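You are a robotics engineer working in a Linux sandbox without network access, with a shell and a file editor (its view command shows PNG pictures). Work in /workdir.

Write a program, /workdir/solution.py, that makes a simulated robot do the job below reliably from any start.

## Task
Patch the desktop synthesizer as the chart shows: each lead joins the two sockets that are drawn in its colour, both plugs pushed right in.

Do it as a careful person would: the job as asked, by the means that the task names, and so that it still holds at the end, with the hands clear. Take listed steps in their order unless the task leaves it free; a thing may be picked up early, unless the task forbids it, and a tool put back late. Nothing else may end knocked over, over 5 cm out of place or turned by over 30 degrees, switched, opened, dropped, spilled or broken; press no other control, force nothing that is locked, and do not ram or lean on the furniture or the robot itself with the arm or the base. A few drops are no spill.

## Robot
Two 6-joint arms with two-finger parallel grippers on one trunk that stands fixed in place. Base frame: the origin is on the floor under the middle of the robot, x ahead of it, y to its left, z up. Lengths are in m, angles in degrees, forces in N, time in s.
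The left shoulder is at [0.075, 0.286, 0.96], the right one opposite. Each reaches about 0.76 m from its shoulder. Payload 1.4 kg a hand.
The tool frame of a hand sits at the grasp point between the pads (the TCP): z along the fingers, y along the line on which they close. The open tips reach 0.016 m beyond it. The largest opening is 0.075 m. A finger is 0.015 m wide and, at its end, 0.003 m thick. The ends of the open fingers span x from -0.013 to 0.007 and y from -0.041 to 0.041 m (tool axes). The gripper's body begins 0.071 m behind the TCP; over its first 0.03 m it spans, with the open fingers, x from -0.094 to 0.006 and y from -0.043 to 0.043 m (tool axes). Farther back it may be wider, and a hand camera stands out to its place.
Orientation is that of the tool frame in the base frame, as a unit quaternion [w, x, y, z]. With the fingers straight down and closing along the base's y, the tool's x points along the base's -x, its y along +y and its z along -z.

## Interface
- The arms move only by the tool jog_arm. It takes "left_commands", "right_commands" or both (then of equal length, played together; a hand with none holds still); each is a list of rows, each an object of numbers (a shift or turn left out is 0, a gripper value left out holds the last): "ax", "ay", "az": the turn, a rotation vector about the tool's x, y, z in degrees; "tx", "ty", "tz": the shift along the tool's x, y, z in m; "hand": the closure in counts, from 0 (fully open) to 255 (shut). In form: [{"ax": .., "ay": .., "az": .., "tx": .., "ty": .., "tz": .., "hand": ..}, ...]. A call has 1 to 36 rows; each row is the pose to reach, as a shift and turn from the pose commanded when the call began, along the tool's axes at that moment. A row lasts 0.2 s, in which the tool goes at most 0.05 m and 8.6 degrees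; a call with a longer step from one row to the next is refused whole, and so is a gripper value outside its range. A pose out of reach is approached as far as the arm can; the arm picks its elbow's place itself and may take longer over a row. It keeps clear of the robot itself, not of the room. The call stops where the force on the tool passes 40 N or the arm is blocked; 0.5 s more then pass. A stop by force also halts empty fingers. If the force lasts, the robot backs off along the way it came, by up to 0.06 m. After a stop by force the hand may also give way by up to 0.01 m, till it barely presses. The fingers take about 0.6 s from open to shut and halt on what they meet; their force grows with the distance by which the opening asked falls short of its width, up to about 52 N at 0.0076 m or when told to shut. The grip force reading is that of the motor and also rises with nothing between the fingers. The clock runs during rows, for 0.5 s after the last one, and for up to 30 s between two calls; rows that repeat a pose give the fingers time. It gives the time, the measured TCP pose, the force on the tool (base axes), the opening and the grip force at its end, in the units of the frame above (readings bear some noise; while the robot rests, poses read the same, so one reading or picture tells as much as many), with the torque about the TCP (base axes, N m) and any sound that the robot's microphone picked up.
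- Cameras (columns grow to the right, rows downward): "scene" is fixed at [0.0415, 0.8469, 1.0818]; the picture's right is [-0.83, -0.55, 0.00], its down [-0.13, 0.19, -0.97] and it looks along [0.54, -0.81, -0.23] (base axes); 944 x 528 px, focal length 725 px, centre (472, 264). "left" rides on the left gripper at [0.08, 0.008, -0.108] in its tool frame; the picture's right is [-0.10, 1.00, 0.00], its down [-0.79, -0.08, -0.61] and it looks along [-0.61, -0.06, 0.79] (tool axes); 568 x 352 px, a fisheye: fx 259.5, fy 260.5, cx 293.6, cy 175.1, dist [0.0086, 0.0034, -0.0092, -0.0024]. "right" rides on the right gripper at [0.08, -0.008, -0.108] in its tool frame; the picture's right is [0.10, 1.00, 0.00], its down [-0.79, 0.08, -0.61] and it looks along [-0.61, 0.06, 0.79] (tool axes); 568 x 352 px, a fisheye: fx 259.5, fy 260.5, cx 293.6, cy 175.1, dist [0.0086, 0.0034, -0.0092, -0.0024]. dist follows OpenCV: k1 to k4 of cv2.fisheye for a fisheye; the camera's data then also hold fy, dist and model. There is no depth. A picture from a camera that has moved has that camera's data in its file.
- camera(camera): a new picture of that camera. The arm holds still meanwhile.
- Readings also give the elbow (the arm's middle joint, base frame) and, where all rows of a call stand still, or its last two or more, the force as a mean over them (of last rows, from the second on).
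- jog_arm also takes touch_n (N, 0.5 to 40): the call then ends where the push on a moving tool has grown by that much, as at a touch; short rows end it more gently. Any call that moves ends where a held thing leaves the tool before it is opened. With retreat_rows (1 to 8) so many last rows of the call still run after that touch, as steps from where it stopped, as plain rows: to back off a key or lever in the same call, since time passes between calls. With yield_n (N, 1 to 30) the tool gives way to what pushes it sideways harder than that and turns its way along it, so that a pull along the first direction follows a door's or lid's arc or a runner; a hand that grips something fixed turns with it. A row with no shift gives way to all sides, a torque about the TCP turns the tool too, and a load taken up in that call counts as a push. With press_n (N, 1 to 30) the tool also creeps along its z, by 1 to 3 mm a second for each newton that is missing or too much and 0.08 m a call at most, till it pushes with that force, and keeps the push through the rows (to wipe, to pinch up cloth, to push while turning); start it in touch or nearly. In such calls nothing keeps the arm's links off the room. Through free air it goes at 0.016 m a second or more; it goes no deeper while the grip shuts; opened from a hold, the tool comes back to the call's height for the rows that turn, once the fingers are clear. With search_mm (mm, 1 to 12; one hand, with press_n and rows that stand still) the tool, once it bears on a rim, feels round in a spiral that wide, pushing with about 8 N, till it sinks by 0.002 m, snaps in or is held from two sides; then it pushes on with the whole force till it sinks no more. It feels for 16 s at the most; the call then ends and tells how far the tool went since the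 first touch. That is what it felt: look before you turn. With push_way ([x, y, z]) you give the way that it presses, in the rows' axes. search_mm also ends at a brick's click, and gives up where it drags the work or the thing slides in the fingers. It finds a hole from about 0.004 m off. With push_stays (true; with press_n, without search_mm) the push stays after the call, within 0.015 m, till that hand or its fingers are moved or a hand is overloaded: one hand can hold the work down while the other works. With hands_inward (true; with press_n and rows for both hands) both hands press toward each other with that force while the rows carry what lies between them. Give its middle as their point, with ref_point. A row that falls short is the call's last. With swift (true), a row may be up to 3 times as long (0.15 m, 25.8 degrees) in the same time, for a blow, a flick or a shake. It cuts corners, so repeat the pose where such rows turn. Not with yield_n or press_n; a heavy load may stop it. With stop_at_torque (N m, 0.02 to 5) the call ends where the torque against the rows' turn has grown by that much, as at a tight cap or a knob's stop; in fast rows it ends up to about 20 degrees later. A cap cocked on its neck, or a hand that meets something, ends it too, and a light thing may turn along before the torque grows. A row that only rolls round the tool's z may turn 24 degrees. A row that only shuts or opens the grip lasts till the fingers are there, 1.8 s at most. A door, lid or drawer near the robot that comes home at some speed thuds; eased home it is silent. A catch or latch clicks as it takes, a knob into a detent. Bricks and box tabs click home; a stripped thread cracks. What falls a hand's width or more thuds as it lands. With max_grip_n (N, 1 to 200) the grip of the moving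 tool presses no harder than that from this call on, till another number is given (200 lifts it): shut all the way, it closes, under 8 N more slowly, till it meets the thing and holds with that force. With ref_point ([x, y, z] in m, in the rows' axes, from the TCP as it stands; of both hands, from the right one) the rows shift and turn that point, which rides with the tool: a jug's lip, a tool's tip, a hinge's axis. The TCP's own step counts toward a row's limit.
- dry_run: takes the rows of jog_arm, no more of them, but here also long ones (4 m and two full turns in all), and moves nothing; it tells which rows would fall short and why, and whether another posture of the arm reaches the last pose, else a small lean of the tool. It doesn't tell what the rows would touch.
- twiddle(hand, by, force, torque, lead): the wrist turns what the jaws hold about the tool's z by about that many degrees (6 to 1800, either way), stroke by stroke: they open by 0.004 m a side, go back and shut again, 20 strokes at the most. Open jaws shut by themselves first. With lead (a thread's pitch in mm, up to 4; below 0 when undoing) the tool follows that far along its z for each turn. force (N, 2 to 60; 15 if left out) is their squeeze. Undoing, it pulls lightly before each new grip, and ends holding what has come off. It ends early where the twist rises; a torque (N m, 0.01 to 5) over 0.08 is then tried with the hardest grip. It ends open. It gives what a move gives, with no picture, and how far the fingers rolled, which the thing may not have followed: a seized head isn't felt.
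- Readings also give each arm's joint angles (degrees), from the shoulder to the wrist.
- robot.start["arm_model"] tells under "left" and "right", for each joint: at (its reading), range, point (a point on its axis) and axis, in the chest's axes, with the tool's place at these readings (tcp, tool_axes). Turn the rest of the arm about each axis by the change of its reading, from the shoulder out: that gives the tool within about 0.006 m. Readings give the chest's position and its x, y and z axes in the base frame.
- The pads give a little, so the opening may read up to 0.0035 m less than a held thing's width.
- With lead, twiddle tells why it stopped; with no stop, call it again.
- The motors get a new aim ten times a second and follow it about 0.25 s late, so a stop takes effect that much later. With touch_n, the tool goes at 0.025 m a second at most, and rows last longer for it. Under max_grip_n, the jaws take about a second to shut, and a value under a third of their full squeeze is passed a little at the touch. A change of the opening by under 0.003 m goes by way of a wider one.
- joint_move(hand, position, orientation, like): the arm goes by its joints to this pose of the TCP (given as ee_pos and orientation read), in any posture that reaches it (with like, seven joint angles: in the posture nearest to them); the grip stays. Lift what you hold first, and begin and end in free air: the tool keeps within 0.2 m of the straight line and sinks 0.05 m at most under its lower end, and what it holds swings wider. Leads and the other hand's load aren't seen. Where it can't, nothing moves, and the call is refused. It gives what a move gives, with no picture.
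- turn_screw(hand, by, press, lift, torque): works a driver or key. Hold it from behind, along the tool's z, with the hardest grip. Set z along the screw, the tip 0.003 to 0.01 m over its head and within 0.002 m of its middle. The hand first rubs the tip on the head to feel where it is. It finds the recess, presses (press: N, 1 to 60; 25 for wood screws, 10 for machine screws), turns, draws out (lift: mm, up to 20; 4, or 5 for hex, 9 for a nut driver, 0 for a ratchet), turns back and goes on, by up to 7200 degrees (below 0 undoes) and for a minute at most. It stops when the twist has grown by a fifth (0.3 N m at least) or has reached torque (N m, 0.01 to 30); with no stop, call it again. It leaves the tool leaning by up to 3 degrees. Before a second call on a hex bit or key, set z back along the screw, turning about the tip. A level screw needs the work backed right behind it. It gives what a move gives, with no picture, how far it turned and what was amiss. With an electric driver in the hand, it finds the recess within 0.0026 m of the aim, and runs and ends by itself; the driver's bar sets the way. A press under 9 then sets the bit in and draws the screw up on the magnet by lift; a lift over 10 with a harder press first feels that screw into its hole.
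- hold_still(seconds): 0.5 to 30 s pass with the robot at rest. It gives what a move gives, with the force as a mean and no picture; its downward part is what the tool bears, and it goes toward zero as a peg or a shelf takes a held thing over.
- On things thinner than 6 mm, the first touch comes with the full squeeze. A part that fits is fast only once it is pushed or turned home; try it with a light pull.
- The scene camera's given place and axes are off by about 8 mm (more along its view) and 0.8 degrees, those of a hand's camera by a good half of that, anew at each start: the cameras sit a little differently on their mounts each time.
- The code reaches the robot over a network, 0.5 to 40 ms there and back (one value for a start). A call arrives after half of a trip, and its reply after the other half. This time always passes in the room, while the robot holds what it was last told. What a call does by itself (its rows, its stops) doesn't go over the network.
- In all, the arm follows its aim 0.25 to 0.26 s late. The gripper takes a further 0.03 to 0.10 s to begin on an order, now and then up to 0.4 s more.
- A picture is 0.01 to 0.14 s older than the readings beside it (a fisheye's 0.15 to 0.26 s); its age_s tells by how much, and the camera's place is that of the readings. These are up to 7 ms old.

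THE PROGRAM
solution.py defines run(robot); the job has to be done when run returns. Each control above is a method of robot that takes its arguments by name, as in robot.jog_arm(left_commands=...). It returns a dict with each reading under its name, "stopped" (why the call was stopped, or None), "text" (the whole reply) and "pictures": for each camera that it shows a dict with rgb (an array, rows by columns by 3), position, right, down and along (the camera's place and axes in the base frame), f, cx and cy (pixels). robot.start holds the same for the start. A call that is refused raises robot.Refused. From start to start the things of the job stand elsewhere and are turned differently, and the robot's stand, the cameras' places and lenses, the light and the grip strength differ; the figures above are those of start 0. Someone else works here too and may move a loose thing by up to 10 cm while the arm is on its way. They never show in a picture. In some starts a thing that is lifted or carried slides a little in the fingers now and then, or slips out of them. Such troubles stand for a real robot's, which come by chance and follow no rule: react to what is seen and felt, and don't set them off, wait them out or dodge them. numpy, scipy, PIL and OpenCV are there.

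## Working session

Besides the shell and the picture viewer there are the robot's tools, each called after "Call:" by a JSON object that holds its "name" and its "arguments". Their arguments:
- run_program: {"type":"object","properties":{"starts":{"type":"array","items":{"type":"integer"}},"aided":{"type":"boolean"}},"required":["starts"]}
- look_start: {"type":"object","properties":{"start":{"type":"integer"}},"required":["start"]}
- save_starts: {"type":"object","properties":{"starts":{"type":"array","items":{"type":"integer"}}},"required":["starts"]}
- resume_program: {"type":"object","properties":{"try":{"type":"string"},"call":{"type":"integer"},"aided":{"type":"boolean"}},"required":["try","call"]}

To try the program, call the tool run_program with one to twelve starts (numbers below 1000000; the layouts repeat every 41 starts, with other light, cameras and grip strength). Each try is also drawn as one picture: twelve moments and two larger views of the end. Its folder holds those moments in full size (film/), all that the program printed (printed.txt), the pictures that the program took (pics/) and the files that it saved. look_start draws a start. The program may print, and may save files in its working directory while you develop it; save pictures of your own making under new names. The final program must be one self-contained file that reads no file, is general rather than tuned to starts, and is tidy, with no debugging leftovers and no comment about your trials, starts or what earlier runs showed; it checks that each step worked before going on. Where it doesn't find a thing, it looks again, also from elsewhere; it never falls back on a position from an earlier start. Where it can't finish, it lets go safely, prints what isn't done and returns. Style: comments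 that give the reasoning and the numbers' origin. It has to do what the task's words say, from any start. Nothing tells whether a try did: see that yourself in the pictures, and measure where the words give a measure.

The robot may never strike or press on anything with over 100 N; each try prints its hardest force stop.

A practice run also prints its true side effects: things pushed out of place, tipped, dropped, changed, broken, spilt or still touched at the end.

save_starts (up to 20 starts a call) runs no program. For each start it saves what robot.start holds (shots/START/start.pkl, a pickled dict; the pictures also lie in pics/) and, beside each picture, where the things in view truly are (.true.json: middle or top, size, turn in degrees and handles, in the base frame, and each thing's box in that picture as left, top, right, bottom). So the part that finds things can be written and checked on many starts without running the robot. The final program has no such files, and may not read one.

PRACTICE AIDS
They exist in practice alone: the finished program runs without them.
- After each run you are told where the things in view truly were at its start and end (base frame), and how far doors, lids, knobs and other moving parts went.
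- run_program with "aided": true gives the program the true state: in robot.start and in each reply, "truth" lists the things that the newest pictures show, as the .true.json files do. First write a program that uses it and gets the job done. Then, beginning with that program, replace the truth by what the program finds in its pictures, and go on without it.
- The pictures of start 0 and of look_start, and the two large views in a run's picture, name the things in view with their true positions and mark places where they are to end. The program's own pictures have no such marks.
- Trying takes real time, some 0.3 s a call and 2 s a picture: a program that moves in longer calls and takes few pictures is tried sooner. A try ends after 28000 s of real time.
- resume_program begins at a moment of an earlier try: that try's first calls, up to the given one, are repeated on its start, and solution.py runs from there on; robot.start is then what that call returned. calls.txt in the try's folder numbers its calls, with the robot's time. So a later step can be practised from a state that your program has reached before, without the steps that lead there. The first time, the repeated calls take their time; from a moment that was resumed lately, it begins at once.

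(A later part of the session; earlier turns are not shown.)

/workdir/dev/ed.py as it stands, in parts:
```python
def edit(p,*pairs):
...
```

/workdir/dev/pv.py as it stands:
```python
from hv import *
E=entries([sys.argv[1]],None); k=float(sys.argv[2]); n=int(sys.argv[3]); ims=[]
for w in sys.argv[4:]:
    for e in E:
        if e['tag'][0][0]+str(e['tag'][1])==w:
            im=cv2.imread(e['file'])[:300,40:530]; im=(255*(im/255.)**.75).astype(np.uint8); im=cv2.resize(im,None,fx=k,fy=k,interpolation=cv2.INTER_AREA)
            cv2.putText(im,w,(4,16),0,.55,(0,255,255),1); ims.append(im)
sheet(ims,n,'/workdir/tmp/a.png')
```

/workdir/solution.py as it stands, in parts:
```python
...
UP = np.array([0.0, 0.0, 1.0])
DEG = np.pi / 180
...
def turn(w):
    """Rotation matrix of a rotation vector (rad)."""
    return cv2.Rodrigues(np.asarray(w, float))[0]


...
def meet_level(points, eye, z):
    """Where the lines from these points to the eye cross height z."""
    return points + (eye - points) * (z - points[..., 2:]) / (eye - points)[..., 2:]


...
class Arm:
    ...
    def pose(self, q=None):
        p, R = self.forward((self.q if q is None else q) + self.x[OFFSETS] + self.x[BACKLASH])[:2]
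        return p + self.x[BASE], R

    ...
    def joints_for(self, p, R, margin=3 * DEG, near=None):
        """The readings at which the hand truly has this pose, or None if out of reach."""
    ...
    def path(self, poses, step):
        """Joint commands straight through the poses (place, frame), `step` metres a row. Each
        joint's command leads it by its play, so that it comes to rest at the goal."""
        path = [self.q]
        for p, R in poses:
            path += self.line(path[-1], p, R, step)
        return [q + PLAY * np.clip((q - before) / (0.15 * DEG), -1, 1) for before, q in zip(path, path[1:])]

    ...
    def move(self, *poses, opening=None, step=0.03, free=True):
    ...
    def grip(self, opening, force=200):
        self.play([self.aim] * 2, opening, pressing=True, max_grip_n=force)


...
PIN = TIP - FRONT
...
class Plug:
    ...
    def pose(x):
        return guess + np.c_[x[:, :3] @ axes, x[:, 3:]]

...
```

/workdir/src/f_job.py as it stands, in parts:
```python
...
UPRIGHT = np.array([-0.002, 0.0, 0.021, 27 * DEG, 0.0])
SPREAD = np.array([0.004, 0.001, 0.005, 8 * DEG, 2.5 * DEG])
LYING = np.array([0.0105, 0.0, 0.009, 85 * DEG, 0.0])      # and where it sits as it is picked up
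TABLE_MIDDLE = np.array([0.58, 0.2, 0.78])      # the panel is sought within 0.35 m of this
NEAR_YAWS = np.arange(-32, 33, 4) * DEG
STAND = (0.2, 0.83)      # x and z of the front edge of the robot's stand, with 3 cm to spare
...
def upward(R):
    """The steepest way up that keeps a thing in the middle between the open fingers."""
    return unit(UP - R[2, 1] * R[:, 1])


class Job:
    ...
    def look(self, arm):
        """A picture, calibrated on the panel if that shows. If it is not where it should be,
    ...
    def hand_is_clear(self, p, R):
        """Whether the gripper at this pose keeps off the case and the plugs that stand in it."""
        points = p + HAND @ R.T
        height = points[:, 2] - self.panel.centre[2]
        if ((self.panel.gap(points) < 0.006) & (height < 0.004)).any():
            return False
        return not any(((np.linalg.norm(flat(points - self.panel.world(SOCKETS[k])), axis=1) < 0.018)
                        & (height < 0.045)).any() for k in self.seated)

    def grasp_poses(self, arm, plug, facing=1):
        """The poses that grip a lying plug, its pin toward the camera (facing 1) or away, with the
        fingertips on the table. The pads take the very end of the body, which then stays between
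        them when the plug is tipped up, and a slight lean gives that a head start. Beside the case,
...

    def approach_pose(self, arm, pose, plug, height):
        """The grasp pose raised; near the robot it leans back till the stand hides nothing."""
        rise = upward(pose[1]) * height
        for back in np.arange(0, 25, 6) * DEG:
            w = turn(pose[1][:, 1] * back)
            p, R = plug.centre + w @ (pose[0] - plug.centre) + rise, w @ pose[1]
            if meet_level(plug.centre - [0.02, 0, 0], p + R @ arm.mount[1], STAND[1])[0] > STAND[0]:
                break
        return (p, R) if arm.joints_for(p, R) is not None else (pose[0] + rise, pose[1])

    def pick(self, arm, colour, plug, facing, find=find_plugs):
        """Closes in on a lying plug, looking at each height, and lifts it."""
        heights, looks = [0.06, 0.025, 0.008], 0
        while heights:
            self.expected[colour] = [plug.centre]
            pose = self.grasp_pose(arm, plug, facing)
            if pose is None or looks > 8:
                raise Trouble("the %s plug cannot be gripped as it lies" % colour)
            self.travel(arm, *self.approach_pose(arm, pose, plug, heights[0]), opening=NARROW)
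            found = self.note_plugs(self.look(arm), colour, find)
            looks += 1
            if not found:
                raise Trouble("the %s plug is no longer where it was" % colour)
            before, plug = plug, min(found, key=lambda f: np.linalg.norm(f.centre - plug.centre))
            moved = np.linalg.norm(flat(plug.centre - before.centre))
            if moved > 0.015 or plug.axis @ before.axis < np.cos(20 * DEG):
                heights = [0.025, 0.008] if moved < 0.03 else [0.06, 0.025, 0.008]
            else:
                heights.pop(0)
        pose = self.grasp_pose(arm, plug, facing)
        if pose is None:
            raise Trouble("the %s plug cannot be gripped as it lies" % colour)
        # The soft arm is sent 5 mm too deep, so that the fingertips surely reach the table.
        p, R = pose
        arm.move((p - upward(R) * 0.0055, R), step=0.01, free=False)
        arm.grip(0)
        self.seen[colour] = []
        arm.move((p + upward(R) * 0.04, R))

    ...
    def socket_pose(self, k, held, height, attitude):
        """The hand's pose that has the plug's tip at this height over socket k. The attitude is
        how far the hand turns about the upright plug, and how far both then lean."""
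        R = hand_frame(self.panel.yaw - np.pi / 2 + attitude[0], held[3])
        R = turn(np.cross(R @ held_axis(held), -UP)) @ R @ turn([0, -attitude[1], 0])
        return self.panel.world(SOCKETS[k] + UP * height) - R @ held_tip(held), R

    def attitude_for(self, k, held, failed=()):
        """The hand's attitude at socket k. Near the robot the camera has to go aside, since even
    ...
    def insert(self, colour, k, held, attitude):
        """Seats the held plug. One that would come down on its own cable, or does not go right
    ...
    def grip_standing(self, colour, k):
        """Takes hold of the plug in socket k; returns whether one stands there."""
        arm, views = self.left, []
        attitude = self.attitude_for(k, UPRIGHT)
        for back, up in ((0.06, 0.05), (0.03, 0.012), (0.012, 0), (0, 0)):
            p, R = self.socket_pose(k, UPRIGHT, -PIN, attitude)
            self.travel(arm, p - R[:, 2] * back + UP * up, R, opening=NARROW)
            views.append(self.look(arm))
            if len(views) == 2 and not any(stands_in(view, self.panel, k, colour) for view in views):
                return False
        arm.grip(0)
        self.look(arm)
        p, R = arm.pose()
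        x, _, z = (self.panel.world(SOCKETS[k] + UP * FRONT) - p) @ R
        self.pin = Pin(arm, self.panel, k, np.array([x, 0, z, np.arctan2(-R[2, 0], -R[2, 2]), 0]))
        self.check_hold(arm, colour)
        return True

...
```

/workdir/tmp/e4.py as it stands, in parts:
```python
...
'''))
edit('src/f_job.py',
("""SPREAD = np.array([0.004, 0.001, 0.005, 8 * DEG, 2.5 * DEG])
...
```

```bash
cd /workdir/dev; python3 pv.py 064_start56 .7 3 l165 l166 l168; cp ../tmp/a.png ../tmp/b.png;  python3 pv.py 064_start95 .7 3 l182 l183 l184 l185 l186 l187; python3 -c "
import cv2,numpy as np
a=cv2.imread('../tmp/a.png');b=cv2.imread('../tmp/b.png');cv2.imwrite('../tmp/a.png',np.vstack([b,a]))"; python3 - <<'E'
import pickle,numpy as np
np.set_printoptions(precision=1,suppress=True,linewidth=160)
for run,ns in (('064_start56',(666,669,677,680,1944)),('064_start90',(931,)),('060_start56',(917,918))):
    M=pickle.load(open('/workdir/runs/%s/moves.pkl'%run,'rb'))
    for m in M:
        if m['n'] in ns or m['n']+1 in ns and 0: print(run,m['n'],m['where'][-1],m['o'],len(m['path']),np.degrees(m['q0']),np.degrees(m['path'][-1]),np.degrees(m['q']))
E
grep -n "^#1932 *grip_st" -A12 ../runs/064_start56/printed.txt | grep -v gaps| cut -c1-120; grep -n "^#921 *grip_st" -A8 ../runs/064_start90/printed.txt | grep -v gaps| cut -c1-120
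```

```text
064_start56 666 pick [] 10 [  4.2   5.7 121.5  65.8  89.6  -2.4] [ 32.4  39.6 108.6  64.7  83.3   8.7] [ 32.4  38.9 108.1  65.2  83.7   8.6]
064_start56 677 pick [] 11 [ -2.8  14.8 110.5  67.5  90.5  -2.5] [ 34.   34.1 113.1  60.3  85.7   7.1] [ 33.9  33.5 112.7  60.9  86.1   7.1]
064_start56 1944 grip_standing ['pressing', 'max_grip_n'] 2 [ 14.7  13.  131.3  10.5  81.6 -19.1] [ 15.1  14.4 131.1   9.6  81.5 -18.8] [ 14.7  12.4 130.8  12.3  80.9 -19.1]
064_start90 931 grip_standing ['pressing', 'max_grip_n'] 2 [ -6.6  20.5 122.7  11.6  94.2   8.9] [ -6.7  21.1 122.2  10.9  94.4   8.2] [ -6.4  20.2 122.7  12.4  94.6   8.8]
060_start56 917 plug_in ['pressing', 'max_grip_n'] 2 [-20.3  25.  115.9  17.2  76.1 -33.1] [-20.2  25.  116.1  17.1  76.1 -33.2] [-20.5  25.  115.9  17.2  75.9 -33.3]
060_start56 918 plug_in ['pressing', 'max_grip_n'] 2 [-20.5  25.  115.9  17.2  75.9 -33.3] [-20.2  25.  116.1  17.1  76.1 -33.2] [-20.1  24.7 115.9  17.2  75.8 -32.9]
1171:#1932  grip_standing blue 6
1172-   |#1933 dry left hand would fall short: row 10 (row 10: the arm would meet the robot's body; short by 0.009 m and
1173-   |#1934 dry left hand would fall short: row 8 (row 8: the arm would meet the robot's body; short by 0.02 m and 4.
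1174-#1937      l473 on  @gri
1175-#1939      l474 on blu [ 4.  -1.4 63. ] tilt 0 lean 27 z 794 @gri
1176-#1941      l475 on blu [ 0.4 -2.1 37.3] tilt 2 lean 28 z 794 @gri
1177-#1943      l476 on blu [ 0.9 -0.2 27.7] tilt 4 lean 27 z 794 @gri
1178-   |#1944 heard: pop
1179-   |#1944 stopped in row 1 (left hand): the force on the tool passed its limit at 40 N (the readings are from after
1180-#1945      l477 on blu [ 2.4  0.1 30.9] tilt 0 lean 27 z 794 @gri
1181-#1945 !! grip_standing: the left hand does not hold the blue plug
1182-#1945 !! plug_in: the left hand does not hold the blue plug
1183-#1945 put_down left blue
491:#921   grip_standing purple 8
493-#924      l255 on  @gri
494-#926      l256 on pur [ 1.7  2.1 63.7] tilt 1 lean 27 z 794 @gri
495-#928      l257 on pur [-4.9  0.8 34.2] tilt 1 lean 27 z 794 @gri
496-#930      l258 on pur [-9.3  0.4 22.6] tilt 1 lean 26 z 794 @gri
497-   |#931 heard: pop
498-   |#931 stopped in row 1 (left hand): the force on the tool passed its limit at 40 N (the readings are from after t
499-#932      l259 on pur [-10.8  -2.   24. ] tilt 0 lean 26 z 794 @gri
```

View /workdir/tmp/a.png

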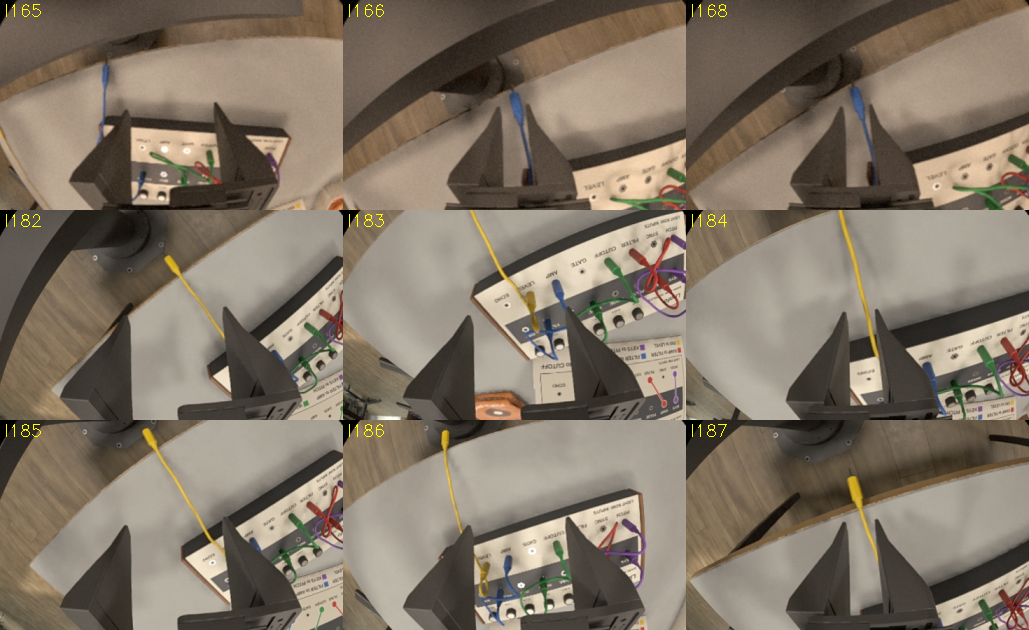

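```bash
cd /workdir; cat > tmp/e.py <<'E'
import sys,re; sys.path.insert(0,'/workdir/dev')
from ed import edit
edit('src/f_job.py',(('''    def approach_pose''','''    def pick('''),'''    def approach_pose(self, arm, pose, plug, height):
        """The grasp pose raised. Near the robot it leans back till the stand hides nothing, as far
        as the hand keeps clear even if the arm sags by 8 mm."""
        rise = upward(pose[1]) * height
        p, R = pose[0] + rise, pose[1]
        for back in np.arange(6, 25, 6) * DEG:
            hidden = meet_level(plug.centre - [0.02, 0, 0], p + R @ arm.mount[1], STAND[1])[0] < STAND[0]
            w = turn(pose[1][:, 1] * back)
            leant = plug.centre + w @ (pose[0] - plug.centre) + rise, w @ pose[1]
            if not hidden or not self.hand_is_clear(leant[0] - UP * 0.008, leant[1]) or arm.joints_for(*leant) is None:
                break
            p, R = leant
        return p, R

'''),
('''LYING = np.array([0.0105, 0.0, 0.009, 85 * DEG, 0.0])      # and where it sits as it is picked up
''','''LYING = np.array([0.0105, 0.0, 0.009, 85 * DEG, 0.0])      # where it sits as it is picked up from the table
STANDING = np.array([0.002, 0.0, 0.020, 27 * DEG, 0.0])    # and from a socket: across the middle of the pads
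'''),
('attitude = self.attitude_for(k, UPRIGHT)','attitude = self.attitude_for(k, STANDING)'),
('p, R = self.socket_pose(k, UPRIGHT, -PIN, attitude)','p, R = self.socket_pose(k, STANDING, -PIN, attitude)'),
('''                return False
        arm.grip(0)
        self.look(arm)
''','''                return False
        # The soft arm stops up to 8 mm short, so it is sent that much farther. The grip is light,
        # since a hard one on the plug's edge would wedge the hand away.
        arm.move((2 * p - arm.pose()[0], R), free=False)
        arm.grip(0, 14)
        self.look(arm)
'''))
E
python3 tmp/e.py; dev/build.sh; python3 dev/names.py | grep -v "unused local"; awk 'length>120' solution.py; cat dev/ck.sh; cat dev/e61.py; grep -n "^#79[0-9] \|^#84[0-9] " runs/064_start90/printed.txt | head -12 | cut -c1-80
```

```text
never used: []
#!/bin/bash
# ck.sh RUN N -> dev/state.py
cd /workdir; python3 - "$1" "$2" <<'PY'
import sys,glob,base64,pickle
b=pickle.load(open(glob.glob('runs/%s*/ck.pkl'%sys.argv[1])[0],'rb'))[int(sys.argv[2])]
open('dev/state.py','w').write('STATE=%r\nSTATE_N=%s\n'%(base64.b64encode(b),sys.argv[2]))
PY
def experiment(robot):
    instrument(robot,STEPS,('insert',))
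    job=restore(robot)
    job.patch('purple'); job.patch('green'); job.inspect(); job.clear_hands()
387:#791      l207 on gre [28.1 10.6 80.5] tilt 0 lean 25 z 794 @ins
388:#793      l208 on blu [29.9 -2.6 80.1] tilt 1 lean 25 z 794 @ins
389:#795      l209 on yel [20.6 -7.8 85.5] tilt 0 lean 25 z 794 @ins
391:#795 plug_in red
392:#795  grip_standing red 1
393:#798      l210 on  @gri
420:#844      l225 on  @ins
421:#845 plug_in purple
422:#845  grip_standing purple 0
423:#848      l226 on  @gri
```

```bash
cd /workdir && ls && wc -l src/*.py solution.py && cat dev/build.sh && cat dev/e61.py
```

```text
dev
pics
runs
shots
solution.py
src
start0
tmp
   170 src/a_geo.py
   154 src/b_panel.py
   297 src/c_arm.py
   403 src/d_sight.py
   163 src/e_pin.py
   762 src/f_job.py
  1949 solution.py
  3898 total
#!/bin/bash
# build.sh [experiment.py]: src parts (+ development harness) -> solution.py
cd /workdir
if [ -z "$1" ]; then cat src/[a-z]_*.py > solution.py; else cat src/[a-z]_*.py dev/harness.py dev/log.py "$@" > solution.py; fi
python3 -c "import ast;ast.parse(open('solution.py').read())"
def experiment(robot):
    instrument(robot,STEPS,('insert',))
    job=restore(robot)
    job.patch('purple'); job.patch('green'); job.inspect(); job.clear_hands()
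```

```bash
cd /workdir && cat src/f_job.py
```

```text
# ---------------------------------------------------------------- the job

NARROW = 0.022       # opening round a plug: its neighbours may lie only 25 mm beside it
PIVOT = np.array([-0.007, 0.0, 0.009])      # in a light grip a plug turns about this point of the pads
# Where it then sits once it has been brushed upright against a cheek.
UPRIGHT = np.array([-0.002, 0.0, 0.021, 27 * DEG, 0.0])
SPREAD = np.array([0.004, 0.001, 0.005, 8 * DEG, 2.5 * DEG])
LYING = np.array([0.0105, 0.0, 0.009, 85 * DEG, 0.0])      # where it sits as it is picked up from the table
STANDING = np.array([0.002, 0.0, 0.020, 27 * DEG, 0.0])    # and from a socket: across the middle of the pads
TABLE_MIDDLE = np.array([0.58, 0.2, 0.78])      # the panel is sought within 0.35 m of this
NEAR_YAWS = np.arange(-32, 33, 4) * DEG
STAND = (0.2, 0.83)      # x and z of the front edge of the robot's stand, with 3 cm to spare
# Corners of the fingers (slightly open), of the gripper's body and of the camera, tool frame.
HAND = np.array([(x, s * y, z)
                 for back, y, z in ((-0.008, 0.014, 0.015), (-0.028, 0.022, -0.005), (-0.038, 0.028, -0.015),
                                    (-0.048, 0.033, -0.025), (-0.094, 0.05, -0.071))
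                 for x in (back, back / 2, 0.007) for s in (-1, 0, 1)] + [(0.09, 0, -0.09)])
FINGERTIPS = np.array([(x, s * 0.0085, 0.016) for x in (-0.008, 0.007) for s in (-1, 1)])      # shut on a plug


def outermost(sockets):
    """The socket nearest to a cheek; of two in a column the rear one, which the other would hide."""
    return max(sockets, key=lambda k: (abs(SOCKETS[k][0]), -k))


def upward(R):
    """The steepest way up that keeps a thing in the middle between the open fingers."""
    return unit(UP - R[2, 1] * R[:, 1])


class Job:
    """The leads lie flat, the sockets face up, and only the left arm reaches all of them. So
    the right arm hands far leads over by way of the table, and the left arm tips each plug up
    between its fingers, against a cheek of the case, before it inserts it."""

    def __init__(self, robot):
        self.robot = robot
        self.left, self.right = Arm(robot, "left"), Arm(robot, "right")
        self.panel, self.chart, self.map = Panel(TABLE_MIDDLE, -90 * DEG), None, None      # until they are found
        self.seated = {}                            # socket: colour of the plug in it
        self.seen = {colour: [] for colour in HUES}     # loose plugs as last seen
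        self.expected = {colour: [] for colour in HUES}     # and where they were last left
        self.landed, self.missed = [], []           # of the lead in work: landings tried, grips that failed
        self.pin = None                             # the last plug that was at a socket
        self.gaps = {}                              # socket that has had a plug: gaps seen under its rim
        self.parked = set()

    # -- moving about

    def route(self, arm, p, R):
        """The poses on the way to one in free air, over the top of the plugs and their loops."""
        self.make_room(arm)
        p0, R0 = arm.pose()
        if np.linalg.norm(flat(p - p0)) < 0.04 and np.linalg.norm(turn_of(R @ R0.T)) < 30 * DEG:
            return [(p, R)]
        near_case = self.panel.gap(np.linspace(p0, p, 12)).min() < 0.1
        level = self.panel.table + (0.15 if near_case else 0.07)
        return self.above(arm, p0, R0, level) + self.above(arm, p, R, level) + [(p, R)]

    def travel(self, arm, p, R, opening=None):
        arm.move(*self.route(arm, p, R), opening=opening)

    def above(self, arm, p, R, level):
        """The pose raised to that level, as a list that is empty if it needs no raising. Where
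        the wrist cannot keep its attitude so high, the fingers lean outward."""
        if p[2] >= level:
            return []
        outward = np.cross(-UP, unit(flat(p - arm.points[0])))
        for z in np.linspace(level, p[2], 5):
            for lean in np.array([0, 10, 20, 30, 45]) * DEG:
                pose = np.r_[p[:2], z], turn(outward * lean) @ R
                if arm.joints_for(*pose) is not None:
                    return [pose]
        return []

    def make_room(self, arm):
        """Parks the other arm on its own side, high above the table."""
        other = self.right if arm is self.left else self.left
        if other not in self.parked:
            self.park(other)
        self.parked.discard(arm)

    def park(self, arm):
        side = np.sign(arm.points[0][1])
        p = np.array([0.30, 0.42 * side, self.panel.table + 0.28])
        rise = self.above(arm, *arm.pose(), self.panel.table + 0.2)
        arm.move(*rise, (p, hand_frame(azimuth(arm.points[0] - p), 15 * DEG)))
        self.parked.add(arm)

    # -- looking

    def view_pose(self, arm, target, distance, swivel=0.0, lean=10 * DEG):
        """A pose from which the camera has the target just above the fingers, or None."""
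        for more in np.arange(0, 61, 10) * DEG:
            R = hand_frame(azimuth(arm.points[0] - target) + swivel, lean + more)
            eye = target - R @ [-np.sin(22 * DEG), 0, np.cos(22 * DEG)] * distance
            p = eye - R @ arm.mount[1]
            if eye[0] > 0.19 and arm.joints_for(p, R) is not None:     # clear of the robot's stand
                return p, R
        return None

    def follow_panel(self):
        """Asks the fixed camera whether the synthesizer has been moved, and follows it if so.
        Returns whether that camera could tell."""
        scene = View(self.robot.camera(camera="scene")["pictures"]["scene"])
        share = track_panel(scene, self.panel, np.diag([1 * DEG] * 3 + [0.005] * 3) ** 2, (5, 4, 2.5))[2]
        if share is not None and share > 0.5:
            return True
        return self.move_panel(find_panel(scene, self.panel.centre, 0.14, self.panel.yaw + NEAR_YAWS), 0.005)

    def move_panel(self, seen, error):
        """Takes over a new place of the panel, unless it is within the error of the view."""
        if seen is not None and np.abs(seen.world(SOCKETS) - self.panel.world(SOCKETS))[:, :2].max() > error:
            self.panel = Panel(np.r_[seen.centre[:2], self.panel.centre[2]], seen.yaw)
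        return seen is not None

    def look(self, arm):
        """A picture, calibrated on the panel if that shows. If it is not where it should be,
        either it was moved or the arm is in a posture that the calibration has not met yet."""
        view = arm.picture()
        view.on_panel = arm.register(view, self.panel)
        if view.on_panel is False:
            certain = self.follow_panel()
            seen = find_panel(view, self.panel.centre, 0.07 if certain else 0.14, self.panel.yaw + NEAR_YAWS)
            if seen is not None:
                if not certain:
                    self.move_panel(seen, 0.02)
                # A corner of the panel tells too little to change the calibration for good.
                arm.doubt(lasting=view.shows(seen.world(EDGE_POINTS)).mean() > 0.4)
                view.on_panel = arm.register(view, self.panel, seen)
        self.note_gaps(view)
        return view

    def note_gaps(self, view):
        """A cable under a rim lifts the plug only by and by, and may hide the gap from one side.
        So every view from near enough is asked."""
        for k, colour in self.seated.items():
            mouth = self.panel.world(SOCKETS[k])
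            if view.shows(mouth) and np.linalg.norm(mouth - view.C) < 0.27:
                gap = rim_gap(view, self.panel, k, colour)
                self.gaps[k] += [] if gap is None else [gap]

    def has_risen(self, k):
        """From so far off, a gap is good to 1.5 mm."""
        return np.median(self.gaps[k][-5:] or 0) > 0.0016

    def look_holding(self, colour):
        """A look with a plug in the left hand, which checks the hold and the hand's place."""
        panel, view = self.panel, self.look(self.left)
        self.check_hold(self.left, colour)
        if view.on_panel is False and self.panel is panel:
            raise Trouble("the panel is not where it should be")
        return view

    def sockets_of(self, colour):
        return [k for k, c in self.seated.items() if c == colour]

    def note_plugs(self, view, colour, find=find_plugs):
        found = find(view, self.panel, colour, self.sockets_of(colour), self.seen[colour])
        if found:
            self.seen[colour] = found
        return found

    def overview(self, arm, target):
        """Looks at a part of the table and notes what lies there."""
        pose = self.view_pose(arm, np.r_[target[:2], self.panel.table], 0.28, lean=-12 * DEG)
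        if pose is None:
            return None
        self.travel(arm, *pose, opening=OPEN)
        view = self.look(arm)
        self.map.update(view, self.panel)
        return view

    def search(self, colour, find):
        """Looks over the table until a loose plug of this colour shows that a hand can grip:
        first where one is expected, then round the case, then among the leads."""
        self.seen[colour], found = [], []
        round_case = [self.panel.world([x, y, 0]) for x, y in ((0, -0.13), (-0.2, -0.06), (0.2, -0.06), (0, 0.03))]
        if self.sockets_of(colour):
            sights = [(self.left, target) for target in self.expected[colour] + round_case]
        else:
            leads = [np.array([x, y, 0]) for x, y in ((0.3, -0.15), (0.32, 0.0), (0.32, -0.33), (0.55, -0.15))]
            sights = [(self.left if t[1] > 0.05 else self.right, t) for t in self.expected[colour] + leads + round_case]
        for arm, target in sights:
            view = self.overview(arm, target)
            found = found if view is None else self.note_plugs(view, colour, find)
            if any(self.can_grip(*grip, 0.012, 10 * DEG) for grip in self.grips(colour, found)):
                return

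    def recalibrate(self, arm, view):
        """Calibrates on a view in which the panel may lie centimetres off."""
        seen = find_panel(view, self.panel.centre, 0.068, self.panel.yaw + np.arange(-9, 10, 3) * DEG,
                          np.arange(-0.04, 0.041, 0.01))
        return seen is not None and arm.register(view, self.panel, seen)

    def calibrate(self, arm, sights):
        """Views of the panel from several sides: (place on it, distance, swivel, lean)."""
        views = []
        for place, distance, swivel, lean in sights:
            pose = self.view_pose(arm, self.panel.world([*place, 0]), distance, swivel * DEG, lean * DEG)
            if pose is None:
                continue
            self.travel(arm, *pose, opening=OPEN)
            view = arm.picture()
            if (views and arm.register(view, self.panel)) or self.recalibrate(arm, view):
                views.append(view)
        if len(views) < 2:
            raise Trouble("the %s camera does not find the panel" % arm.name)
        arm.register_fingers(views)
        arm.white = table_white(views, self.panel)
        for view in views:
            view.white = arm.white
            self.map.update(view, self.panel)

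    def wide_views(self, targets):
        """Pictures for as long as more are asked for: by the fixed camera, by the same with the
        arms out of its way, then by the left hand, aimed at these targets."""
        yield View(self.robot.start["pictures"]["scene"])
        for arm in (self.left, self.right):
            self.park(arm)
        yield View(self.robot.camera(camera="scene")["pictures"]["scene"])
        for target in targets:
            pose = self.view_pose(self.left, target, 0.33)
            if pose is not None:
                self.travel(self.left, *pose, opening=OPEN)
                yield self.left.picture()

    def locate_panel(self):
        for view in self.wide_views(TABLE_MIDDLE + [(-0.07, y, 0) for y in (0.05, 0.2, -0.1)]):
            panel = find_panel(view, TABLE_MIDDLE, 0.35, np.arange(-150, -29, 5) * DEG)
            if panel:
                return panel
        raise Trouble("the synthesizer is not found")

    def study_chart(self):
        for view in self.wide_views(self.panel.world([(x, 0.3, 0.12) for x in (0, -0.06, 0.06)])):
            if view.white is None:
                view.white = table_white([view], self.panel)
            chart = read_chart(view, self.panel)
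            if chart:
                return chart
        raise Trouble("the chart cannot be read")

    def survey(self):
        """Finds the panel, calibrates both arms on it, reads the chart and notes the plugs."""
        self.panel = self.locate_panel()
        self.map = TableMap(self.panel)
        self.calibrate(self.left, [((0.03, -0.04), 0.28, 0, 15), ((0.12, -0.05), 0.25, 55, 20),
                                   ((0.15, -0.11), 0.23, 0, 5), ((-0.1, -0.06), 0.25, -55, 20),
                                   ((0, -0.07), 0.21, 0, 25)])
        self.chart = self.study_chart()
        self.calibrate(self.right, [((0.11, -0.04), 0.30, 0, 20), ((0.14, -0.06), 0.26, -45, 15),
                                    ((0.14, -0.03), 0.26, 40, 15), ((0.16, -0.08), 0.22, 0, 10)])
        view = self.overview(self.right, np.array([0.3, -0.15]))
        for colour in HUES if view else ():
            self.note_plugs(view, colour)

    # -- picking up and putting down

    def hand_is_clear(self, p, R):
        """Whether the gripper at this pose keeps off the case and the plugs that stand in it."""
        points = p + HAND @ R.T
        height = points[:, 2] - self.panel.centre[2]
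        if ((self.panel.gap(points) < 0.006) & (height < 0.004)).any():
            return False
        return not any(((np.linalg.norm(flat(points - self.panel.world(SOCKETS[k])), axis=1) < 0.018)
                        & (height < 0.045)).any() for k in self.seated)

    def grasp_poses(self, arm, plug, facing=1):
        """The poses that grip a lying plug, its pin toward the camera (facing 1) or away, with the
        fingertips on the table. The pads take the very end of the body, which then stays between
        them when the plug is tipped up, and a slight lean gives that a head start. Beside the case,
        the hand may roll away from it."""
        rear, front, dip = plug.centre + REAR * plug.axis, plug.centre + FRONT * plug.axis, -plug.axis[2]
        ground = plug.centre[2] - RADIUS - max(FRONT * dip, TIP * dip - 0.004)
        x = -0.006 if facing > 0 else 0.012
        rolls = (0, 12, -12, 22, -22) if self.panel.gap(plug.centre) < 0.06 else (0,)
        for roll, lean in itertools.product(rolls, (-8, 0, -16, 8, 16, -24, 24)):
            R = turn(plug.axis * roll * DEG) @ hand_frame(azimuth(plug.axis * facing), lean * DEG)
            z = (rear[2] - ground + (FINGERTIPS @ R[2]).min() - R[2, 0] * x) / R[2, 2]
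            p = rear - R @ [x, 0, z]
            if (p[0] > 0.2 and self.hand_is_clear(p + UP * 0.004, R)
                    and not self.panel.hides(front, p + R @ arm.mount[1] + UP * 0.008)
                    and all(arm.joints_for(p + UP * h, R, 4 * DEG) is not None for h in (0, 0.06))):
< truncated lines 287-473 >
...  they stop 25 mm higher than for one that lies."""
        if arm is self.left and self.pin and self.pin.may_be_in():
            return self.back_off()
        p, R = arm.pose()
        if not arm.holds_plug() and p[2] < self.panel.table + 0.06:
            arm.grip(max(arm.opening, NARROW))
        arm.move(*self.above(arm, p, R, p[2] + 0.04), step=0.015)
        if arm.opening < 0.015:
            expected = self.expected[colour]
            self.lay_down(arm, colour, 1, 0.025)
            self.expected[colour] += expected

    # -- tipping up and inserting

    def tip_up(self, colour, side):
        """Turns the held plug from across the fingers to nearly along them. The grip is eased,
        the pin's tip is set against the left (side -1) or right (1) cheek, and the hand rolls
        over it until the fingers meet the cheek too. That stop fixes the plug's angle."""
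        arm, panel = self.left, self.panel
        # A lead that is plugged in pulls on the plug's rear, which leaves it less upright.
        last = 0 if self.sockets_of(colour) else 5

        def poses(tilt):
            """The pivot's way: so many mm beside and above the cheek's top edge, and the hand's
            lean. A cheek that is far off is reached with the fingers tilted along it."""
            for out, up, lean in ((52, 50, 22), (52, 5, 22), (46, -10, 22), (34, -12, 22), (28, -8, 20),
                                  (21, -6, 14), (15, -7, 6), (13, -8, last), (26, 0, 5), (45, 25, 12),
                                  (45, 50, 22)):
                R = hand_frame(panel.yaw + (side > 0) * np.pi + side * 8 * DEG, lean * DEG)
                R = turn(panel.R[:, 0] * tilt) @ R
                yield panel.world([side * (CASE[0] + out * 1e-3), -0.058, up * 1e-3]) - R @ PIVOT, R

        for tilt in np.arange(0, 41, 5) * DEG:
            way = list(poses(tilt))
            if all(arm.joints_for(p + 0.02 * panel.R[:, 1], R) is not None for p, R in way):
                break
        self.expected[colour] = [way[0][0]] + self.expected[colour][:1]
        for pose in way[:2]:
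            self.travel(arm, *pose)
            self.look_holding(colour)
            if self.panel is not panel:
                return self.tip_up(colour, side)
        arm.move(way[2])
        arm.grip(0, 5)
        # The turn takes 3 N across the pin; twice that keeps its tip from sliding up the cheek.
        J = arm.jacobian(FINGERTIP)
        push, down = np.array([panel.R[:, 0] * -side, -UP]) @ J[:3] / STIFFNESS
        lift, sag = np.linalg.solve(J, np.r_[UP, 0, 0, 0]), 0.0
        for (p, R), forces in zip(way[3:8], ((2, 0), (4, 0), (5.5, 0), (7, 2), (7, 4))):
            goal = arm.reach(p, R) + np.dot(forces, [push, down]) + sag * lift
            arm.play([*np.linspace(arm.aim, goal, 4)[1:], goal], pressing=True)
            now = arm.pose()
            sag += 0.8 * (p + R @ PIVOT - now[0] - now[1] @ PIVOT)[2]
        arm.grip(0)
        self.check_hold(arm, colour)
        views = []
        for poses in (way[8:10], way[10:]):
            arm.move(*poses, step=0.015)
            views.append(self.look(arm))
        held, match = find_held_plug(views, UPRIGHT, SPREAD)
        if match < 0.22 or held[3] > 46 * DEG:
            raise Trouble("the %s plug has not turned upright" % colour)
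        return held

    def socket_pose(self, k, held, height, attitude):
        """The hand's pose that has the plug's tip at this height over socket k. The attitude is
        how far the hand turns about the upright plug, and how far both then lean."""
        R = hand_frame(self.panel.yaw - np.pi / 2 + attitude[0], held[3])
        R = turn(np.cross(R @ held_axis(held), -UP)) @ R @ turn([0, -attitude[1], 0])
        return self.panel.world(SOCKETS[k] + UP * height) - R @ held_tip(held), R

    def attitude_for(self, k, held, failed=()):
        """The hand's attitude at socket k. Near the robot the camera has to go aside, since even
        the command that makes the push must keep off the stand, if possible with 2 cm and 4 degrees
        to spare. Far out, the wrist may not bend enough to hold the plug quite upright. Turning
        well away from an attitude that has failed also takes the cable off the socket."""
        arm = self.left
        wishes = ((7, 1, 0), (4, 1, 0), (4, 0.5, 0), (4, 0, 0), (4, 0, 4), (4, 0, 8))
        swivels = sorted((0, 20, -20, 40, -40, 60, -60, 80, -80),
                         key=lambda swivel: any(abs(swivel * DEG - old[0]) < 25 * DEG for old in failed))
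        for (margin, spare, lean), swivel in itertools.product(wishes, swivels):
            attitude = swivel * DEG, lean * DEG
            p, R = self.socket_pose(k, held, -PIN, attitude)
            q = arm.joints_for(p, R, margin * DEG)
            if q is not None and arm.joints_for(*self.socket_pose(k, held, 0.06, attitude)) is not None:
                J = arm.jacobian(held_tip(held), q)
                q = q + np.linalg.solve(J, spare * np.r_[-0.02, 0, 0, -4 * DEG * R[:, 1]])
                push = -UP * 1.15 * PUSH @ J[:3] / STIFFNESS
                if arm.allows(*self.route(arm, p, R), then=[q + push / 2, q + push]):
                    return attitude
        raise Trouble("socket %d is out of reach" % k)

    def landings(self, colour, k, swivel=0.0):
        """Where the lead's other plug may come to lie, best first: on free table, as far from
        socket k as the cable allows, with no standing plug in the cable's way, and where the left
        hand can take it even if it lands somewhat off. Its pin points more to the front than
        away from the socket, since the cable is paid out from there. Beside the case the cable
        may catch on a corner, straight before the swivelled hand it would run across the socket,
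        and a place that has been tried before is likely to fail again."""
        panel, room = self.panel, self.map.room(self.panel, colour)
        socket, others = panel.world(SOCKETS[k]), panel.world(SOCKETS[[j for j in self.seated if j != k]])
        front, places = panel.yaw - np.pi / 2, []
        for a in np.arange(-96, 97, 6) * DEG:
            way = heading(front + a)
            centre = np.r_[(socket + 0.185 * way)[:2], panel.table + RADIUS]
            lane = socket + way * np.linspace(0.03, 0.12, 10)[:, None]
            clear = np.linalg.norm(flat(lane[:, None] - others), axis=-1).min(initial=0.05)
            tried = sum(np.linalg.norm(centre - before) < 0.06 for before in self.landed)
            worth = (min(room(centre[None])[0], panel.gap(centre) - 0.03, 0.07) + 0.5 * clear
                     - 0.01 * a ** 2 - 0.015 * (abs(a - swivel) < 15 * DEG) - 0.02 * tried)
            places.append(Plug(centre, heading(front + 0.4 * a), worth))
        for laid in sorted(places, key=lambda plug: -plug.score):
            if self.can_grip(self.left, laid, 1, 0.05, 20 * DEG):
                yield laid

    def insert(self, colour, k, held, attitude):
        """Seats the held plug. One that would come down on its own cable, or does not go right
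        home, is drawn out and set in anew. The third time, the last inspection is left to judge."""
        arm, failed = self.left, []
        self.expected[colour] = self.expected[colour][-1:] + [self.panel.world(SOCKETS[k])]
        for _ in range(5):
            panel, views = self.panel, []
            for height in (0.055, 0.03):
                self.travel(arm, *self.socket_pose(k, held, height, attitude))
                views.append(self.look_holding(colour))
            if self.panel is panel:
                # It may have slid in the fingers on the way.
                held, match = find_held_plug(views, held, SPREAD * [0.8, 1, 0.8, 0.3, 1])
                if match < 0.25:
                    raise Trouble("the %s plug has turned in the fingers" % colour)
                arm.move(self.socket_pose(k, held, 0.025, attitude))
                self.pin, arm.heard, self.gaps[k] = Pin(arm, panel, k, held), "", []
                self.pin.measure()
                self.pin.find_hole()
                # A cable that only grazes the rim covers up to 0.2, and is pushed aside.
                strict, crossed = len(failed) < 2, cable_share(self.pin.view, panel, k, colour) > 0.2
                if not (strict and crossed) and self.seat(colour, strict):
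                    return
                held = self.pin.draw_out()
                failed.append(attitude)
            attitude = self.attitude_for(k, held, failed)
        raise Trouble("the %s plug does not hold in socket %d" % (colour, k))

    def seat(self, colour, strict=True):
        """Pushes the plug, and lets go of it if it is home; if not `strict`, if it has snapped in."""
        snapped, home = self.pin.push_home(colour)
        if not (home if strict else snapped):
            return False
        self.seated[self.pin.k] = colour
        self.back_off()
        return True

    def back_off(self):
        """Lets go of a standing plug and draws the fingers back, away from its cable."""
        arm = self.left
        arm.grip(NARROW)
        p, R = arm.pose()
        arm.move((p - R[:, 2] * 0.03 + UP * 0.015, R), (p - R[:, 2] * 0.06 + UP * 0.05, R), step=0.015, free=False)
        self.look(arm)

    def grip_standing(self, colour, k):
        """Takes hold of the plug in socket k; returns whether one stands there."""
        arm, views = self.left, []
        attitude = self.attitude_for(k, STANDING)
        for back, up in ((0.06, 0.05), (0.03, 0.012), (0.012, 0), (0, 0)):
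            p, R = self.socket_pose(k, STANDING, -PIN, attitude)
            self.travel(arm, p - R[:, 2] * back + UP * up, R, opening=NARROW)
            views.append(self.look(arm))
            if len(views) == 2 and not any(stands_in(view, self.panel, k, colour) for view in views):
                return False
        # The soft arm stops up to 8 mm short, so it is sent that much farther. The grip is light,
        # since a hard one on the plug's edge would wedge the hand away.
        arm.move((2 * p - arm.pose()[0], R), free=False)
        arm.grip(0, 14)
        self.look(arm)
        p, R = arm.pose()
        x, _, z = (self.panel.world(SOCKETS[k] + UP * FRONT) - p) @ R
        self.pin = Pin(arm, self.panel, k, np.array([x, 0, z, np.arctan2(-R[2, 0], -R[2, 2]), 0]))
        self.check_hold(arm, colour)
        return True

    def unplug(self, colour, k):
        """Takes a seated plug out again; returns how it then sits in the fingers."""
        stands = self.grip_standing(colour, k)
        del self.seated[k]
        if not stands:
            raise Trouble("the %s plug has come out of socket %d" % (colour, k))
        self.missed = []
        return self.pin.draw_out()

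    def plug_in(self, colour):
        """Seats one more plug of this lead. The socket nearer to a cheek comes first, since the
        second plug has to reach that cheek. If it lies where no hand can take it, the first one
        comes out again and the lead is laid anew; every other time, it is begun afresh."""
        fixed = self.sockets_of(colour)
        k = outermost([k for k in self.chart[colour] if k not in fixed])
        if k in self.gaps and self.grip_standing(colour, k):      # an attempt has left it there
            if not self.has_risen(k) and self.seat(colour):
                return
            held = self.pin.draw_out()
        elif self.take(colour):
            held = self.tip_up(colour, np.sign(SOCKETS[fixed[0]][0]) if fixed else 1)
        elif fixed:
            k = fixed.pop()
            held = self.unplug(colour, k)
            if len(self.landed) % 2 == 0:
                return self.empty_hands(colour)
        else:
            return self.fetch(colour)
        attitude = self.attitude_for(k, held)
        if not fixed:
            landings = (laid.centre for laid in self.landings(colour, k, attitude[0]))
            goal = self.socket_pose(k, held, 0.055, attitude)
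            self.landed.append(self.lay(self.left, colour, 0.25, 0.08, landings, goal))
        self.insert(colour, k, held, attitude)

    def patch(self, colour):
        """Works on one lead until both its plugs are seated, or for ten attempts."""
        self.landed, self.missed = [], []
        for _ in range(10):
            if len(self.sockets_of(colour)) == 2:
                return
            try:
                self.plug_in(colour)
            except Trouble:
                self.empty_hands(colour)

    def empty_hands(self, colour):
        for arm in (self.left, self.right):
            if arm not in self.parked:
                for _ in range(3):
                    with contextlib.suppress(Trouble):
                        self.put_down(arm, colour)
                        break
                arm.grip(max(arm.opening, NARROW))
        self.seen[colour] = []

    def inspect(self):
        """Looks along the panel from several sides, and forgets plugs that stand there no more or
        have risen: one of a lead at a time, since a lead with none is taken to be free to lift."""
        arm, views = self.left, []
        for x, swivel in ((-0.1, -25), (-0.1, 20), (0.0, 0), (0.08, -20), (0.08, 25)):
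            pose = self.view_pose(arm, self.panel.world([x, -0.02, 0.01]), 0.22, swivel * DEG, 25 * DEG)
            if pose is not None:
                self.travel(arm, *pose, opening=OPEN)
                views.append(self.look(arm))
        amiss = {colour: k for k, colour in self.seated.items()
                 if self.has_risen(k) or not any(stands_in(view, self.panel, k, colour) for view in views)}
        for k in amiss.values():
            del self.seated[k]

    def run(self):
        self.survey()

        def turn_of_lead(colour):
            """The left half first, and each half from the middle outward: then no plug stands
            between a lead's first socket and its cheek."""
            k = outermost(self.chart[colour])
            return SOCKETS[k][0] > 0, abs(SOCKETS[k][0]), k

        for _ in range(3):
            for colour in sorted(self.chart, key=turn_of_lead):
                self.patch(colour)
            with contextlib.suppress(Trouble):
                self.inspect()
                if not self.undone():
                    return

    def undone(self):
        return [colour for colour in HUES if len(self.sockets_of(colour)) < 2]

    def clear_hands(self):
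        for arm in (self.left, self.right):
            if arm not in self.parked:
                with contextlib.suppress(Trouble):
                    arm.grip(max(arm.opening, NARROW))
                    self.park(arm)


def run(robot):
    job = Job(robot)
    try:
        job.run()
    except Trouble as why:
        print("Stopped:", why)
    job.clear_hands()
    if job.undone():
        print("Not done: these leads are not patched:", ", ".join(job.undone()))
    else:
        print("Done: all five leads are patched as the chart shows.")
```

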